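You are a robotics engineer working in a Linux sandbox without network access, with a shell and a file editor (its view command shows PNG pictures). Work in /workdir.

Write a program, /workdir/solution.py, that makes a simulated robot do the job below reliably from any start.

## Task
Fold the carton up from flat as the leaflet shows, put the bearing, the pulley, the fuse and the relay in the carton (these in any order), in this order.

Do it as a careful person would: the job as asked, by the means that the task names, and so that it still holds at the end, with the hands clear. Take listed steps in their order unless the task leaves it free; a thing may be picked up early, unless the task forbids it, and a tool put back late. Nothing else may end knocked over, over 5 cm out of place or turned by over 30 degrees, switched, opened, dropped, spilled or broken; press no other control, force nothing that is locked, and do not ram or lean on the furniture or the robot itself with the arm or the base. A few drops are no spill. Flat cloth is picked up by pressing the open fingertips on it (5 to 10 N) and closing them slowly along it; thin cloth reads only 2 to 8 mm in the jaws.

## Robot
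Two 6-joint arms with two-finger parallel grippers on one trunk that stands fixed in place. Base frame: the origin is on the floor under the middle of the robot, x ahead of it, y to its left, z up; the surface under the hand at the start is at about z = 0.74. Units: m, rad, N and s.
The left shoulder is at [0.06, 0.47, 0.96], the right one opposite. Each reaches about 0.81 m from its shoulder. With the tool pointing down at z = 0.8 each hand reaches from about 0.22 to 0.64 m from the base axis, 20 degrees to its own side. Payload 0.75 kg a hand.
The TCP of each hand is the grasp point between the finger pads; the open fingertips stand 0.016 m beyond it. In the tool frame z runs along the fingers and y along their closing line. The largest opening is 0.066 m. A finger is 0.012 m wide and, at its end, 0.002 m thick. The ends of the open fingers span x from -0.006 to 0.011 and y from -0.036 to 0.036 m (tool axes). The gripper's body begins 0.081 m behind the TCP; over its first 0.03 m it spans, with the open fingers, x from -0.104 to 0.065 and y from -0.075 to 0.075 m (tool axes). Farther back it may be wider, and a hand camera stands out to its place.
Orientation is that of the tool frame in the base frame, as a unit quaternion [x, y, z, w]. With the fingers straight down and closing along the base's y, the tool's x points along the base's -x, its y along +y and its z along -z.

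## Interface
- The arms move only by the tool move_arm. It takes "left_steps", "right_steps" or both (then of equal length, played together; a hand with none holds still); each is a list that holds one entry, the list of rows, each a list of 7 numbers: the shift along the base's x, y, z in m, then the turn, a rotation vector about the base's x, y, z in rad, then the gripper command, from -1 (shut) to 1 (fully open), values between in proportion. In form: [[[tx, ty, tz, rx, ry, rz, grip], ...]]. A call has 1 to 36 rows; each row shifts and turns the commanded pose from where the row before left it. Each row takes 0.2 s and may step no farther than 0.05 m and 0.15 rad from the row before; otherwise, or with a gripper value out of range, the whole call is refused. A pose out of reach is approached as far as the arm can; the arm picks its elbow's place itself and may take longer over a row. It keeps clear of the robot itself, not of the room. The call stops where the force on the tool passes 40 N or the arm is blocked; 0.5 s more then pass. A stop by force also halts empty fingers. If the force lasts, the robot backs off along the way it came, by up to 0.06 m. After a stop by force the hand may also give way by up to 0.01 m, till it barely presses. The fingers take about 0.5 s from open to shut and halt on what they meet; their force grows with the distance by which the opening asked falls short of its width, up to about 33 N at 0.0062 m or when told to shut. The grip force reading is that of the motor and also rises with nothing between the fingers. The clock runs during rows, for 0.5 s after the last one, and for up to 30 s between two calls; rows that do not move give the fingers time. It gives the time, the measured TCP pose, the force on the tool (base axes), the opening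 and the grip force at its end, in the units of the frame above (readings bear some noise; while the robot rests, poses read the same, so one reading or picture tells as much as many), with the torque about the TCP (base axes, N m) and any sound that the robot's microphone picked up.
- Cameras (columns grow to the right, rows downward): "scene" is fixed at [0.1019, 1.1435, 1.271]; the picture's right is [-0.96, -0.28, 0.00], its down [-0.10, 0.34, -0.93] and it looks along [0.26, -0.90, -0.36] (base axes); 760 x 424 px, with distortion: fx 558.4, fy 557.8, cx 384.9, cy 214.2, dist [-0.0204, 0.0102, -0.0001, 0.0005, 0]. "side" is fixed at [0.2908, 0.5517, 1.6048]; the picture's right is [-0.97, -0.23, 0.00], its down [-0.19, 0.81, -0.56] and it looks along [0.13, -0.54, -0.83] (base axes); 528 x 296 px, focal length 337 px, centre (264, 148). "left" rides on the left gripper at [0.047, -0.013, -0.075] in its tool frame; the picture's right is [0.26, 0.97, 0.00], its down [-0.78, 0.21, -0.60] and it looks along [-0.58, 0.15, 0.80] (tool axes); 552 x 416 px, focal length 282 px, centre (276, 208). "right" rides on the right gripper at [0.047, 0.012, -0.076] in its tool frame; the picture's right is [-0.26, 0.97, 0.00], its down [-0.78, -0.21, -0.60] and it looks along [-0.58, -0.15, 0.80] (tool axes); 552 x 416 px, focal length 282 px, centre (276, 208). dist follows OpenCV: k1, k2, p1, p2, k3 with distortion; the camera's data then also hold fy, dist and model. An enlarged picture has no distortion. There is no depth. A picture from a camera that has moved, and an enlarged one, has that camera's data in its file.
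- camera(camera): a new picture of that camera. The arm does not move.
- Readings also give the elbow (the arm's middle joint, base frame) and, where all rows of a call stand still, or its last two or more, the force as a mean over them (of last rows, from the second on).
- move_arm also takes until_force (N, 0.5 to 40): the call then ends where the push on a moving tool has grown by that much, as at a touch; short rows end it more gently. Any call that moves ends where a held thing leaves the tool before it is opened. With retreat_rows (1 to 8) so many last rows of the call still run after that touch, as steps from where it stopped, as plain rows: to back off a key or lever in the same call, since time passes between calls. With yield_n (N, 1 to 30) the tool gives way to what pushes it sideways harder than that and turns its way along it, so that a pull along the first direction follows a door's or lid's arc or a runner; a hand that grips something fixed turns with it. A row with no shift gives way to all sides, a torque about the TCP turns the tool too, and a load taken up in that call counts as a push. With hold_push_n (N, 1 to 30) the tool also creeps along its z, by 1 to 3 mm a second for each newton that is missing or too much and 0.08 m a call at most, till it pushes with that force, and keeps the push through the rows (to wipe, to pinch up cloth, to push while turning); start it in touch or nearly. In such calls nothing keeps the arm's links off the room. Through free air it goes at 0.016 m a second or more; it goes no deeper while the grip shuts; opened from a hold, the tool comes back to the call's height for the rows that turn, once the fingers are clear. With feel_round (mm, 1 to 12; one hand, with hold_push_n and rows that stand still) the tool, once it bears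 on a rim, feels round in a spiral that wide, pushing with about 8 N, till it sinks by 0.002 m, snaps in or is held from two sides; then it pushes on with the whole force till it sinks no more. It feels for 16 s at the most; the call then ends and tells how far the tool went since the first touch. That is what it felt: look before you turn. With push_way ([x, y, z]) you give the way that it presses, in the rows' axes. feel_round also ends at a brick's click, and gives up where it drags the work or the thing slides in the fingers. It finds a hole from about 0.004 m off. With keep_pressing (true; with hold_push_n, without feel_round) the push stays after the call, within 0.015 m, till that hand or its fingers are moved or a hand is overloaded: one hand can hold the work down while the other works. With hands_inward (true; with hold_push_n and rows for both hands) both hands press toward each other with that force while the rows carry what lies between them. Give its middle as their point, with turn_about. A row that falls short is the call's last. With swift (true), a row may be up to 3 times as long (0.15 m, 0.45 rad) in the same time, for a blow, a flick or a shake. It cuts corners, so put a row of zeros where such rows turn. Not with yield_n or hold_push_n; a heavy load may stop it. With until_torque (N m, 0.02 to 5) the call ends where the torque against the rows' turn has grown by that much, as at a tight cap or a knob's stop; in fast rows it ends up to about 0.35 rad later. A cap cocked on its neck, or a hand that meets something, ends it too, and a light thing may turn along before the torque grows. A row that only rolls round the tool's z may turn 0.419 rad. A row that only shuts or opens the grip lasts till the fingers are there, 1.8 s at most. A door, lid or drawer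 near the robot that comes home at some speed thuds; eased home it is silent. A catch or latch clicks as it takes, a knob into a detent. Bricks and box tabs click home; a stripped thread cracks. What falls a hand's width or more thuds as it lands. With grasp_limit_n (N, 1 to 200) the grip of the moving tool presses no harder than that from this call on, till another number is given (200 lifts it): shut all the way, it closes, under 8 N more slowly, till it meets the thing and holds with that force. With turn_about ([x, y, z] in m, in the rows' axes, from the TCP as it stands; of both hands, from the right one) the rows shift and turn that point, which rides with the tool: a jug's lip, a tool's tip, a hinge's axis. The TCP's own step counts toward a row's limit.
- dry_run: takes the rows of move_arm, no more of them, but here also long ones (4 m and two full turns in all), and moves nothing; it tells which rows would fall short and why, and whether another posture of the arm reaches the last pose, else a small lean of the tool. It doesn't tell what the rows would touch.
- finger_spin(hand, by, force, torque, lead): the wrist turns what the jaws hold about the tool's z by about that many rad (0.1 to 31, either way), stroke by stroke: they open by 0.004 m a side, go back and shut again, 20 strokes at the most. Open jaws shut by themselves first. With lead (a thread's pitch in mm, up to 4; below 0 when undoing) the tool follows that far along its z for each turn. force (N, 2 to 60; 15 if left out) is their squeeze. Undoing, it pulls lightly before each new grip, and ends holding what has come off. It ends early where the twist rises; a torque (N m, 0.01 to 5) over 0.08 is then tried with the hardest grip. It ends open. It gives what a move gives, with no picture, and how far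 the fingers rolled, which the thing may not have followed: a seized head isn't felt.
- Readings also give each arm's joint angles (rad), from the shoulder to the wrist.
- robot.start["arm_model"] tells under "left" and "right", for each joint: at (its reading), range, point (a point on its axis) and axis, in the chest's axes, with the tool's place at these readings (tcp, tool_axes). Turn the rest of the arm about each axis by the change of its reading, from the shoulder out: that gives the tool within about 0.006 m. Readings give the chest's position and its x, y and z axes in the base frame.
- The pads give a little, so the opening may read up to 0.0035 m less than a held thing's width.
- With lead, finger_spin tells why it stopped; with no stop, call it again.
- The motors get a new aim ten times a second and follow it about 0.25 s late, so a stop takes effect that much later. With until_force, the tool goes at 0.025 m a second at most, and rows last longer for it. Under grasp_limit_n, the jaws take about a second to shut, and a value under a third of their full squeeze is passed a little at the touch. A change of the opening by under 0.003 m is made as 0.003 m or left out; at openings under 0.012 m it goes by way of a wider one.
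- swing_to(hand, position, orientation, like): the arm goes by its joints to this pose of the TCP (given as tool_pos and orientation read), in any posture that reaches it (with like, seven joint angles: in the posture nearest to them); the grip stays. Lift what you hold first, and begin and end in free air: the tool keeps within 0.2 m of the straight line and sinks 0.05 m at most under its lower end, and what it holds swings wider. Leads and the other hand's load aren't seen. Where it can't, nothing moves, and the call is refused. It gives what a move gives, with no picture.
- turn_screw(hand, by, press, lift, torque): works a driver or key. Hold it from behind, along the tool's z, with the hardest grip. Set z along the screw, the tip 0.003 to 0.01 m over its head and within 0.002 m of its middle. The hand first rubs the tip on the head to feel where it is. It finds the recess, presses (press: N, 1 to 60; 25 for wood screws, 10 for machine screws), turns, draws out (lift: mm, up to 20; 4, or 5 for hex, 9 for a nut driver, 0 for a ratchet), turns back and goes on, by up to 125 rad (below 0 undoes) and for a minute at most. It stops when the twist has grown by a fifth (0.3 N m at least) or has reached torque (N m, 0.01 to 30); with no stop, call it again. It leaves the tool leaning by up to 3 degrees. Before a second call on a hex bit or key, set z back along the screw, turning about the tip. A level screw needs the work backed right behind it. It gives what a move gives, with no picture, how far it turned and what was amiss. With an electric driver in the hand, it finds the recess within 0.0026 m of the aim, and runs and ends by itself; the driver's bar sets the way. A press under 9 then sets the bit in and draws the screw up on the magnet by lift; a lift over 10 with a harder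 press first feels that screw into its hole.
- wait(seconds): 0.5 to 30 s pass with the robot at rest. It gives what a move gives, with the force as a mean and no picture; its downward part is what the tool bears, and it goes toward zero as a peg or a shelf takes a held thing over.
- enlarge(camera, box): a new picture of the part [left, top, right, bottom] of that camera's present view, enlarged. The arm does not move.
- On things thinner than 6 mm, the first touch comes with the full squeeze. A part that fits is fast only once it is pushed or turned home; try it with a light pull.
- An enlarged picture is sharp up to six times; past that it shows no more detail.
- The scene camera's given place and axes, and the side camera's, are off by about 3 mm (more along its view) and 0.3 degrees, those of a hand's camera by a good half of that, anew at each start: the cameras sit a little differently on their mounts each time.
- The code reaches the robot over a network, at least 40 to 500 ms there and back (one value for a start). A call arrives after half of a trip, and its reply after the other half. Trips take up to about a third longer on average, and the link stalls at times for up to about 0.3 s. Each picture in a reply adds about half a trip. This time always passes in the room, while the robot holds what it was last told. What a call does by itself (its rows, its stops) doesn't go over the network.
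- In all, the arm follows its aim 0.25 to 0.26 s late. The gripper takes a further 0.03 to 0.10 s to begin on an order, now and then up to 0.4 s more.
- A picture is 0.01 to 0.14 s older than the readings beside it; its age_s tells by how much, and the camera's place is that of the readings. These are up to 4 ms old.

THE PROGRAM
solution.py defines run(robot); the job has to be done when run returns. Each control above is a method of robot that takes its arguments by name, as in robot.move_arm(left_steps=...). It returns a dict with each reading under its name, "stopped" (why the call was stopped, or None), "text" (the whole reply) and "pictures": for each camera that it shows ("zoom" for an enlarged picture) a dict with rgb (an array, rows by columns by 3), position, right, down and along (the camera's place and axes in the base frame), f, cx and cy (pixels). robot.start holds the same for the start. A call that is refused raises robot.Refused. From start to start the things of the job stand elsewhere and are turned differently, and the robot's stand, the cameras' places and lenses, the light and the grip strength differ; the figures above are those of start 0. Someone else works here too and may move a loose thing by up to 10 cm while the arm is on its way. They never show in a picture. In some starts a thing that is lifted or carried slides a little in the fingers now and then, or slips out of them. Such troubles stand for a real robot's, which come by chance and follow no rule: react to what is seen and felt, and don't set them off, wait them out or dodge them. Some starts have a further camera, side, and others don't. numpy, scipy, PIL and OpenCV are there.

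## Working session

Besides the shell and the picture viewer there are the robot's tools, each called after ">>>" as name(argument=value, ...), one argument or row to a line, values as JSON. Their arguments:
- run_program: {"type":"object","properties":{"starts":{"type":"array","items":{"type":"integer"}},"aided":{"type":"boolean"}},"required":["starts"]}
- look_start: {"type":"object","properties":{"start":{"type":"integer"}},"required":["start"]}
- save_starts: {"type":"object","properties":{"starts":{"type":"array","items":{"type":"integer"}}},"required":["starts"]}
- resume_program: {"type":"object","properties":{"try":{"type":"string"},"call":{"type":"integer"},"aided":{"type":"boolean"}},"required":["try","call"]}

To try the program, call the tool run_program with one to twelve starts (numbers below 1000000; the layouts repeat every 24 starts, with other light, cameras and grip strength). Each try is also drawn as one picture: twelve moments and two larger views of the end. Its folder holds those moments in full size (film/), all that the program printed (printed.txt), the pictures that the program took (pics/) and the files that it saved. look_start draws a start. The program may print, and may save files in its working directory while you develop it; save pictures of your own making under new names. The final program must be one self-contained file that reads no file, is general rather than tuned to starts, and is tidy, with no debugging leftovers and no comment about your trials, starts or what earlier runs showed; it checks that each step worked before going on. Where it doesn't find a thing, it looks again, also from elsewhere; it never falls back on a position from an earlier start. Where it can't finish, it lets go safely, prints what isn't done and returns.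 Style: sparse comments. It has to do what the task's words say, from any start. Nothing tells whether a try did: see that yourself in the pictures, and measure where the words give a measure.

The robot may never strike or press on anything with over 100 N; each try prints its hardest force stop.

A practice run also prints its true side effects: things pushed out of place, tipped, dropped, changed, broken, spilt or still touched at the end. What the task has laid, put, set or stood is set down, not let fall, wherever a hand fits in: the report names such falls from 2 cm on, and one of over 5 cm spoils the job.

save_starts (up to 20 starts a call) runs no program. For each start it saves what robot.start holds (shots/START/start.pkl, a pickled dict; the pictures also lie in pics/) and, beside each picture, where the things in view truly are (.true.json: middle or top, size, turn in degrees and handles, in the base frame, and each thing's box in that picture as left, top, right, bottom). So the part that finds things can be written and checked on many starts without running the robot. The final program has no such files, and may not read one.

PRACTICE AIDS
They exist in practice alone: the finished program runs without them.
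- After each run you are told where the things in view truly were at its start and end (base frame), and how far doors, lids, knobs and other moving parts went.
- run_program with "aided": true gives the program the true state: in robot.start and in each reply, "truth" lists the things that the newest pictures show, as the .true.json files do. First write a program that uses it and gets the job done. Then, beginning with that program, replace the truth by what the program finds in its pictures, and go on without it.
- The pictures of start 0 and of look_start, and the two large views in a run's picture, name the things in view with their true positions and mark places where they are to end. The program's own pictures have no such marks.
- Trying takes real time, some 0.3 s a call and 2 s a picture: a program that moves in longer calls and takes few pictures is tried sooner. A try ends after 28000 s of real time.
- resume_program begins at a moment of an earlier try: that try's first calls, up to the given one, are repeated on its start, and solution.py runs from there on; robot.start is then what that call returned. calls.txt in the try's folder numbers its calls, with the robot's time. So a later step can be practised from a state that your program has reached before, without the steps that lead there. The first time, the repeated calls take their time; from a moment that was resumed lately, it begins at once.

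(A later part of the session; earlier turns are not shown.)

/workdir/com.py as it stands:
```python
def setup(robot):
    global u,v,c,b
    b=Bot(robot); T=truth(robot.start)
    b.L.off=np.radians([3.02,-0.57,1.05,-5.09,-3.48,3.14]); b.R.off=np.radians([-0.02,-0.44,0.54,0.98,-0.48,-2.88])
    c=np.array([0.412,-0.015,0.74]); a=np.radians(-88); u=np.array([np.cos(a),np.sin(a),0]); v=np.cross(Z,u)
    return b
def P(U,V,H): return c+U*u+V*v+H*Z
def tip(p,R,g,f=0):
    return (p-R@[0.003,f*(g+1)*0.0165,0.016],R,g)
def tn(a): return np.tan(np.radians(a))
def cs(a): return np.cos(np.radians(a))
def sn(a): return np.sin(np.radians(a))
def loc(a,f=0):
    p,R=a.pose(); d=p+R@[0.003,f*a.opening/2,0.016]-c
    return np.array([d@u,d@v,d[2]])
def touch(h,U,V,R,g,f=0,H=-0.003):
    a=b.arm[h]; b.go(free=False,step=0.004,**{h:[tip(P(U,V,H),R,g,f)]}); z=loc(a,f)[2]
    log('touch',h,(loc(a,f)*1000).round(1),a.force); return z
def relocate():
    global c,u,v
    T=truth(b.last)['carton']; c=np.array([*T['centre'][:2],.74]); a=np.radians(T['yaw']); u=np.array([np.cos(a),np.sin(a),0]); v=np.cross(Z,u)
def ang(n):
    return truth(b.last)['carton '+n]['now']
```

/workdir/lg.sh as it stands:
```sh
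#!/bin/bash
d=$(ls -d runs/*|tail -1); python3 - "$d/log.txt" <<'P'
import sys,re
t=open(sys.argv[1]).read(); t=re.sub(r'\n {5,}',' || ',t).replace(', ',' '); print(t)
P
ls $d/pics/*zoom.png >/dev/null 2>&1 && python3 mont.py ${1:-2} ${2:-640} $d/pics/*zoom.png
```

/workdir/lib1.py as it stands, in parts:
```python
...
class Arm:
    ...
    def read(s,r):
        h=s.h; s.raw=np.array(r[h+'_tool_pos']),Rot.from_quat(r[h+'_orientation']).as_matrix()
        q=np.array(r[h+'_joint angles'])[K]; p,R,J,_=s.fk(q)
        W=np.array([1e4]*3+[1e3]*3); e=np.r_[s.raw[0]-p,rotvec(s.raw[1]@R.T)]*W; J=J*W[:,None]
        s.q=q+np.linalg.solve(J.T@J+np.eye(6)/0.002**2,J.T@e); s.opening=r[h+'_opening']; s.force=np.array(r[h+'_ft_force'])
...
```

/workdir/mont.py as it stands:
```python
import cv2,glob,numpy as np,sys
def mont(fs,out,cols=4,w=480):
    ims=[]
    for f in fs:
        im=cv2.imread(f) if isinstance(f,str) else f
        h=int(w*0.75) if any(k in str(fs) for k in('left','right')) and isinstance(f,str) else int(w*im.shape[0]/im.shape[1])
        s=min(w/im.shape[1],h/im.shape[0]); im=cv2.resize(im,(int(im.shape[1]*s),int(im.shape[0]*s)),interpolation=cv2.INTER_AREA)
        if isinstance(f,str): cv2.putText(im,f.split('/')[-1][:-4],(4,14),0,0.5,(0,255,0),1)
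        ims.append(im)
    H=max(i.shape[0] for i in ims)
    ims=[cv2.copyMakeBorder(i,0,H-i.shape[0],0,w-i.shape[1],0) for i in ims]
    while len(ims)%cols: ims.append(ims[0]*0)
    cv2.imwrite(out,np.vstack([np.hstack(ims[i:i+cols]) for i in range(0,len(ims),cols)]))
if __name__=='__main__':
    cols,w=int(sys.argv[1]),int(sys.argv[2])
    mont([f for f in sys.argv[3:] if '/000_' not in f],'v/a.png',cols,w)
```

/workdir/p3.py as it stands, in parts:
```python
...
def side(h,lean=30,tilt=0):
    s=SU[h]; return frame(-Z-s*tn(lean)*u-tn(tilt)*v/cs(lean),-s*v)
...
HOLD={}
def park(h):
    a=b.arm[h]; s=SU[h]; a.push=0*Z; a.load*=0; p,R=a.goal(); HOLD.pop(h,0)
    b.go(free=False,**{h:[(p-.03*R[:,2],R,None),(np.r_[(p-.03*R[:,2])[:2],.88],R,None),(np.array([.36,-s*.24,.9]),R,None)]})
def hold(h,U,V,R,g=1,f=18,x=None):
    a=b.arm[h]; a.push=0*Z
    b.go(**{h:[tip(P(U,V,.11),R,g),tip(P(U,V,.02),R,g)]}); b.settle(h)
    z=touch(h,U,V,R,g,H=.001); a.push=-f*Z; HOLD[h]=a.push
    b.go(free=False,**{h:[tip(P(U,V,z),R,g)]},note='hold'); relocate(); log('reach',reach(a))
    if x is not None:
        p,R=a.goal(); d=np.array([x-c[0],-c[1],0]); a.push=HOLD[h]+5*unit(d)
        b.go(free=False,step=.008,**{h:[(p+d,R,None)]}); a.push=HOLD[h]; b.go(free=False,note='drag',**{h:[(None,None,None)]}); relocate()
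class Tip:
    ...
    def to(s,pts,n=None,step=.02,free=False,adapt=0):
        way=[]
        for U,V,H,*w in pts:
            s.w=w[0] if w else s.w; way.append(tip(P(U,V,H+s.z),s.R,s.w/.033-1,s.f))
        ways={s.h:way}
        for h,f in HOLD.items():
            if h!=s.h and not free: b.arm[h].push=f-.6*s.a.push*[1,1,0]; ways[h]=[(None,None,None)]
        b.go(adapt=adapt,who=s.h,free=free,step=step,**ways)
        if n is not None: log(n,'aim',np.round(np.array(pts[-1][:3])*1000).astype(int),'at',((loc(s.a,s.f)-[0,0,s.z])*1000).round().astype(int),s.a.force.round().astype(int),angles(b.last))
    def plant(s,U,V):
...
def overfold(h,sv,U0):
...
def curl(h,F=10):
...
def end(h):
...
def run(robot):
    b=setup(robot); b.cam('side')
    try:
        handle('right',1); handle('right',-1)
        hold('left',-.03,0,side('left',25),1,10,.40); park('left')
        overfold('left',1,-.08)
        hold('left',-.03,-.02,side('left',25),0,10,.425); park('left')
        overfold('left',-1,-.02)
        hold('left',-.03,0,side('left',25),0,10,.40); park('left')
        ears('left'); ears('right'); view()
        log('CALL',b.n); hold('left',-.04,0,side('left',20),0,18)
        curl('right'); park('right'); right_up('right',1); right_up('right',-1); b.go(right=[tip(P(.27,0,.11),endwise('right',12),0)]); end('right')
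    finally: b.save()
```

View /workdir/v/a.png

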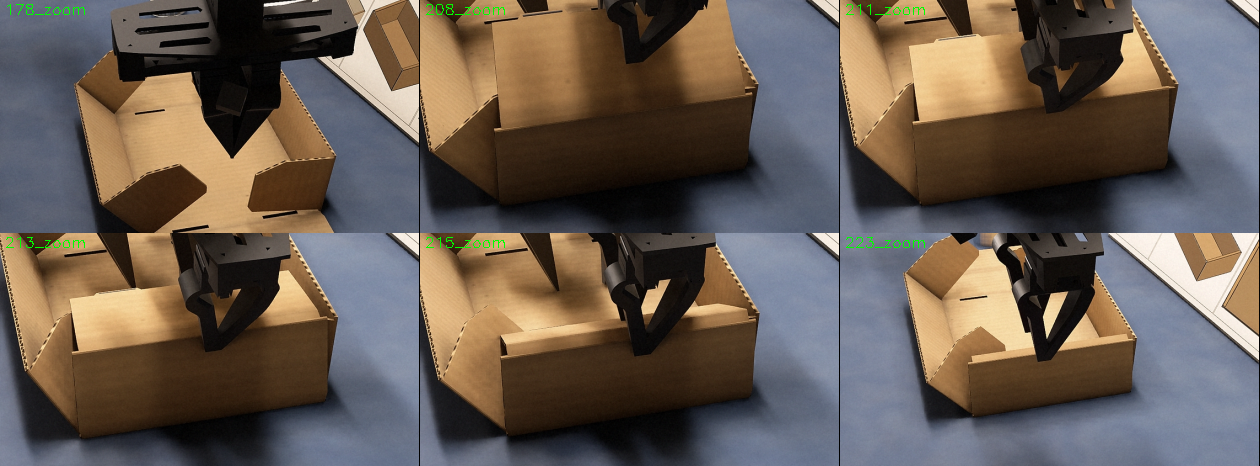

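```bash
cd /workdir; grep -n -i -e TXT -e click v/l.txt | head; grep -n -B3 -A3 STOP v/l.txt | cut -c1-150 | head -24; tail -3 runs/034_start4/calls.txt | cut -c1-300; python3 -c "
import pickle;r=pickle.load(open('runs/034_start4/recs.pkl','rb'))[-1][1];print(r.keys());print(r['text'][:300])"
```

```text
50-reach 0.552
51-down aim [-20 -144 4] at [-21 -144 5] [-2 5 4] bw=83 fw=14 lbe=-28 rbe=-30 rfe=10 c=[416 1 741] -85 0
52-reach 0.405
53:STOP stopped in row 3 (right hand): the force on the tool passed its limit at 40 N (the reading
54-push30 aim [-20 -125 19] at [-18 -130 14] [-3 2 5] bw=82 fw=19 lbe=-28 rbe=-30 rfe=10 c=[419 -1 741] -85 0
55-push45 aim [-20 -116 30] at [-13 -117 34] [-7 -1 -8] bw=82 fw=42 lbe=-28 rbe=-30 rfe=10 c=[421 -3 741] -84 0
56-push60 aim [-20 -105 39] at [-12 -106 43] [-6 -2 -6] bw=82 fw=54 lbe=-28 rbe=-29 rfe=10 c=[423 -3 742] -84 0
--
102-curl r err [3.5 4.7 4.7] F [-4 -3 6] || bw=82 fw=50 lbe=80 lfe=80 rbe=91 rfe=109 riw=11 row=90 rwt=44 c=[418 -3 741] -97 0
103-flat r err [3.6 5.8 4.8] F [-4 -3 6] || bw=82 fw=53 lbe=80 lfe=80 rbe=92 rfe=125 riw=13 row=89 rwt=63 c=[418 -3 741] -97 0
104-over r err [4.2 5.3 11.7] F [-8 -9 18] || bw=82 fw=61 lbe=80 lfe=80 rbe=112 rfe=148 riw=20 row=93 rwt=70 c=[418 -3 741] -97 0
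105:STOP stopped in row 3 (right hand): the force on the tool passed its limit at 40 N (the reading
106-down r err [0.0 0.0 0.0] F [5 4 2] || bw=84 fw=51 lbe=79 lfe=80 rbe=90 rfe=148 riw=76 row=84 rwt=43 c=[421 -1 741] -96 0
107-home r err [3.7 7.5 9.1] F [9 8 3] || bw=84 fw=48 lbe=79 lfe=79 rbe=90 rfe=137 riw=104 row=90 rwt=71 c=[421 1 741] -96 0
108-squeeze r err [3.8 6.8 9.2] F [-1 -1 11] || bw=84 fw=48 lbe=79 lfe=79 rbe=90 rfe=120 riw=113 row=90 rwt=67 c=[421 2 742] -96 0
184 327.9 s move_arm
185 330.8 s move_arm
186 331.0 s enlarge
dict_keys(['stopped', 'text', '3.59 times; it has an f, cx and cy of its own', 'truth', 'pictures'])
3.59 times; it has an f, cx and cy of its own
```

```bash
cd /workdir
python3 - <<'E'
s=open('p3.py').read()
s=s.replace("overfold('left',-1,-.02)","overfold('right',-1,-.04)").replace("1,10,.40); park('left')","1,10,.39); park('left')")
s=s.replace("s.a.force.round().astype(int),angles","s.a.force.round().astype(int),[int(np.linalg.norm(b.arm[h].force)) for h in HOLD],angles")
s=s.replace("; end('right')\n","; end('right')\n        hold('right',.04,0,side('right',20),0,18); curl('left'); end('left')\n")
open('p3.py','w').write(s)
E
cat lib1.py com.py p3.py > solution.py; python3 - <<'E'
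import json
for i in range(24):
    T={t['name']:t for t in json.load(open(f'/workdir/shots/{i}/pics/000_scene.true.json'))['things']}
    c=T['carton']; print(i,c['centre'][:2],int(c['yaw']),*[(n[0],*[int(x*100) for x in T[n]['centre'][:2]]) for n in('bearing','pulley','fuse','relay') if n in T])
E
```

```text
0 [0.379, 0.028] -77 ('b', 43, 33) ('p', 65, 17) ('f', 26, -35) ('r', 45, -31)
1 [0.515, -0.008] -92 ('b', 64, 26) ('p', 47, 31) ('f', 40, -44) ('r', 59, -32)
2 [0.488, 0.025] -107 ('b', 48, 42) ('p', 41, 27) ('f', 40, -31) ('r', 56, -32)
3 [0.465, -0.056] -57 ('b', 38, 42) ('p', 40, 30) ('f', 51, -34) ('r', 54, -43)
4 [0.412, -0.015] -88 ('b', 45, 27) ('p', 48, 38) ('f', 28, -35) ('r', 62, -36)
5 [0.46, 0.031] -97 ('b', 55, 38) ('p', 34, 29) ('f', 49, -31) ('r', 73, -32)
6 [0.473, 0.042] -106 ('b', 63, 31) ('p', 53, 34) ('f', 34, -25) ('r', 43, -32)
7 [0.424, -0.059] 86 ('b', 26, 39) ('p', 44, 34) ('f', 55, -30) ('r', 27, -26)
8 [0.444, 0.073] 90 ('b', 47, 39) ('p', 64, 16) ('f', 39, -39) ('r', 54, -26)
9 [0.457, 0.055] 105 ('b', 32, 46) ('p', 43, 41) ('f', 34, -43) ('r', 58, -32)
10 [0.411, -0.012] -109 ('b', 31, 41) ('p', 34, 30) ('f', 39, -29) ('r', 58, -38)
11 [0.491, -0.047] 97 ('b', 45, 40) ('p', 50, 31) ('f', 48, -37) ('r', 37, -32)
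12 [0.468, 0.051] 79 ('b', 39, 30) ('p', 52, 33) ('f', 45, -39) ('r', 58, -35)
13 [0.489, 0.0] -98 ('b', 47, 33) ('p', 36, 37) ('f', 44, -34) ('r', 43, -46)
14 [0.358, 0.002] -83 ('b', 27, 40) ('p', 42, 30) ('f', 37, -38) ('r', 33, -28)
15 [0.499, 0.077] 75 ('b', 62, 45) ('p', 44, 31) ('f', 47, -25) ('r', 69, -18)
16 [0.431, 0.1] -120 ('b', 49, 45) ('p', 58, 33) ('f', 32, -32) ('r', 52, -26)
17 [0.406, 0.07] 112 ('b', 60, 30) ('p', 41, 35) ('f', 33, -31) ('r', 44, -28)
18 [0.452, 0.069] -90 ('b', 37, 34) ('p', 54, 33) ('f', 35, -23) ('r', 45, -26)
19 [0.363, -0.002] -58 ('b', 41, 47) ('p', 29, 29) ('f', 58, -29) ('r', 42, -44)
20 [0.48, 0.051] -119 ('b', 57, 40) ('p', 38, 29) ('f', 60, -36) ('r', 37, -41)
21 [0.356, 0.002] 58 ('b', 26, 39) ('p', 34, 31) ('f', 26, -28) ('r', 62, -34)
22 [0.387, 0.041] -87 ('b', 31, 31) ('p', 31, 40) ('f', 39, -37) ('r', 62, -20)
23 [0.465, 0.088] -101 ('b', 31, 35) ('p', 54, 34) ('f', 46, -30) ('r', 59, -28)
```

>>> run_program(
  starts=[4],
  aided=true,
)

```text
start 4: the program ran to its end; ended at 381 s after 220 calls; force stops 1, the hardest at 40 N; side effects: none; picture: runs/035_start4/film.png
truly, at the start (base frame, m): carton middle [0.412, -0.015, 0.741], turned -88.0 degrees; bearing middle [0.458, 0.274, 0.75], turned 107.0 degrees; carton inside top [0.416, -0.014, 0.743], turned -88.0 degrees; pulley middle [0.488, 0.381, 0.755], turned 166.0 degrees; fuse middle [0.283, -0.354, 0.754], turned 149.0 degrees; relay middle [0.627, -0.362, 0.756], turned 27.0 degrees; carton left front ear middle [0.302, 0.131, 0.741], turned to 0.0 degrees (shut 90.0, open 0.0); carton left outer wall middle [0.407, 0.133, 0.741], turned to 0.0 degrees (shut 90.0, open 0.0); carton left wall top middle [0.405,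 0.165, 0.741], turned to 0.0 degrees (shut 90.0, open 0.0); carton left inner wall middle [0.404, 0.197, 0.741], turned to 0.0 degrees (shut 90.0, open 0.0); carton right front ear middle [0.314, -0.168, 0.741], turned to 0.0 degrees (shut 90.0, open 0.0); carton front wall middle [0.307, -0.019, 0.741], turned to 0.0 degrees (shut 90.0, open 0.0); carton right outer wall middle [0.418, -0.162, 0.741], turned to 0.0 degrees (shut 90.0, open 0.0); carton right wall top middle [0.42, -0.194, 0.741], turned to 0.0 degrees (shut 90.0, open 0.0); carton right inner wall middle [0.421, -0.226, 0.741], turned to 0.0 degrees (shut 90.0, open 0.0); carton left back ear middle [0.511, 0.139, 0.741], turned to 0.0 degrees (shut 90.0, open 0.0)
truly, at the end (base frame, m): carton middle [0.406, -0.015, 0.741], turned -83.0 degrees; bearing middle [0.459, 0.274, 0.75], turned 107.0 degrees; carton inside top [0.41, -0.014, 0.743], turned -83.0 degrees; pulley middle [0.488, 0.381, 0.755], turned 166.0 degrees; fuse middle [0.283, -0.354, 0.754], turned 149.0 degrees; relay middle [0.627, -0.362, 0.756], turned 27.0 degrees; carton right inner wall middle [0.423, -0.159, 0.818], turned to 6.6 degrees (shut 90.0, open 0.0); carton right wall top middle [0.424, -0.17, 0.788], turned to 55.4 degrees (shut 90.0, open 0.0); carton left inner wall middle [0.38, 0.195, 0.742], turned to 0.0 degrees (shut 90.0, open 0.0); carton right front ear middle [0.376, -0.138, 0.772], turned to 84.0 degrees (shut 90.0, open 0.0); carton right outer wall middle [0.422, -0.152, 0.763], turned to 48.1 degrees (shut 90.0, open 0.0); carton left wall top middle [0.384, 0.164, 0.742], turned to -0.1 degrees (shut 90.0, open 0.0); carton left front ear middle [0.348, 0.099, 0.772], turned to 81.9 degrees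 (shut 90.0, open 0.0); carton left outer wall middle [0.388, 0.132, 0.742], turned to 0.1 degrees (shut 90.0, open 0.0); carton left back ear middle [0.436, 0.109, 0.773], turned to 83.2 degrees (shut 90.0, open 0.0); carton right back ear middle [0.464, -0.128, 0.773], turned to 83.1 degrees (shut 90.0, open 0.0)
truly, parts that move: carton left front ear turns from 90 (shut) to 0 (open) degrees: 0 at the start, -77.3 to 162.1 on the way, 81.9 at the end; carton left outer wall turns from 90 (shut) to 0 (open) degrees: 0 at the start, -0.1 to 0.7 on the way, 0.1 at the end; carton left wall top turns from 90 (shut) to 0 (open) degrees: 0 at the start, -0.1 to 0.1 on the way, -0.1 at the end; carton left inner wall turns from 90 (shut) to 0 (open) degrees: 0 at the start, 0 to 0 on the way, 0 at the end; carton right front ear turns from 90 (shut) to 0 (open) degrees: 0 at the start, -77.3 to 161.7 on the way, 84 at the end; carton front wall turns from 90 (shut) to 0 (open) degrees: 0 at the start, 0 to 161.1 on the way, 86.2 at the end; carton right outer wall turns from 90 (shut) to 0 (open) degrees: 0 at the start, -2.9 to 92.6 on the way, 48.1 at the end; carton right wall top turns from 90 (shut) to 0 (open) degrees: 0 at the start, 0 to 100.6 on the way, 55.4 at the end
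```

```bash
cd /workdir; ./lg.sh 4 320 > v/l.txt; (grep -e ^push166 -e ^push115 -e STOP v/l.txt;  sed -n '/^CALL/,$p' v/l.txt) | grep -v -e ^touch -e ^reach -e ^hold -e ^flap -e ^under -e ^up -e ^off | sed 's/ 74[12]\]/]/; s/ aim / /; s/ err \[[^]]*\]//; s/c=.*//'
```

```text
push115 [-80 59 44] at [-84 64 43] [17 -5 -8] [13] bw=104 fw=14 rbe=9 rfe=10 
push166 [-80 31 15] at [-83 37 19] [0 8 23] [14] bw=154 fw=14 lbe=-52 rbe=-52 rfe=10 
push115 [-40 -59 44] at [-38 -57 44] [-11 -10 4] [14] bw=83 fw=112 lbe=-28 rbe=-30 rfe=10 row=-3 
push166 [-40 -31 15] at [-37 -36 10] [-15 -19 24] [26] bw=83 fw=161 lbe=-28 lfe=-77 rbe=-30 rfe=-77 
STOP stopped in row 2 (right hand): the force on the tool passed its limit at 40 N (the reading
CALL 146
push [238 0 0] at [238 0 0] [-11 -15 9] [9] bw=76 fw=81 lbe=84 lfe=83 rbe=83 rfe=82 
re [85 76 42] at [87 79 42] [15 10 -4] [13] bw=92 fw=81 lbe=84 lfe=83 rbe=83 rfe=82 rwt=13 
re off [85 100 110] at [86 99 105] [2 2 -5] [13] bw=84 fw=81 lbe=84 lfe=83 rbe=83 rfe=82 rwt=13 
re [85 -76 42] at [85 -79 43] [-13 -12 10] [11] bw=84 fw=92 lbe=84 lfe=83 rbe=83 rfe=82 rwt=13 
re off [85 -100 110] at [85 -100 109] [0 1 -5] [13] bw=84 fw=86 lbe=84 lfe=83 rbe=83 rfe=82 rwt=13 
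raise r F [-8 -8 1] || bw=83 fw=84 lbe=84 lfe=83 rbe=87 rfe=87 riw=12 row=73 rwt=46 
curl r F [-4 -4 4] || bw=83 fw=84 lbe=84 lfe=83 rbe=88 rfe=88 riw=14 row=79 rwt=57 
flat r F [-3 -3 19] || bw=83 fw=84 lbe=84 lfe=83 rbe=88 rfe=88 riw=10 row=78 rwt=74 
over r F [-15 -13 30] || bw=83 fw=84 lbe=84 lfe=83 rbe=94 rfe=92 riw=6 row=91 rwt=70 
STOP stopped in row 2 (right hand): the force on the tool passed its limit at 40 N (the reading
down r F [4 4 5] || bw=83 fw=84 lbe=84 lfe=83 rbe=113 rfe=119 riw=5 row=93 rwt=70 
home r F [0 6 18] || bw=87 fw=87 lbe=83 lfe=82 rbe=93 rfe=92 riw=11 row=90 rwt=99 
squeeze r F [-10 -6 26] || bw=87 fw=87 lbe=83 lfe=82 rbe=91 rfe=90 riw=17 row=90 rwt=100 
0.0
open r F [-2 7 25] || bw=87 fw=87 lbe=83 lfe=82 rbe=90 rfe=90 riw=20 row=90 rwt=101 
push [-238 0 0] at [-237 -3 1] [0 5 -7] [14] bw=84 fw=86 lbe=83 lfe=82 rbe=83 rfe=84 riw=7 row=49 rwt=56 
raise l F [-7 5 0] || bw=84 fw=86 lbe=83 lfe=82 rbe=83 rfe=84 riw=7 row=48 rwt=56 
curl l F [-5 4 2] || bw=84 fw=86 lbe=83 lfe=82 rbe=83 rfe=84 riw=7 row=48 rwt=56 
flat l F [-5 4 2] || bw=84 fw=86 lbe=83 lfe=82 rbe=83 rfe=84 riw=7 row=48 rwt=56 
over l F [-7 6 2] || bw=84 fw=86 lbe=83 lfe=82 rbe=83 rfe=84 riw=7 row=48 rwt=56 
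down l F [-7 8 2] || bw=84 fw=86 lbe=84 lfe=82 rbe=83 rfe=84 riw=7 row=48 rwt=56 
home l F [5 -6 -3] || bw=84 fw=86 lbe=84 lfe=82 rbe=83 rfe=84 riw=7 row=48 rwt=56 
squeeze l F [10 -9 0] || bw=84 fw=86 lbe=83 lfe=82 rbe=83 rfe=84 riw=7 row=48 rwt=56 
0.0023
open l F [8 -6 -4] || bw=84 fw=86 lbe=83 lfe=82 rbe=83 rfe=84 riw=7 row=48 rwt=56 
```

```bash
cd /workdir && ls && wc -l lib1.py com.py p3.py
```

```text
com.py
e1.py
e2.py
e3.py
e4.py
e5.py
e6.py
e7.py
e8.py
e9.py
fit0.py
kin0.py
lg.sh
lib0.py
lib1.py
mont.py
p1.py
p2.py
p3.py
pics
rect.py
runs
shots
solution.py
start0
t1.py
t2.py
t3.py
t4.py
t5.py
t6.py
t7.py
t8.py
v
  118 lib1.py
   23 com.py
  140 p3.py
  281 total
```

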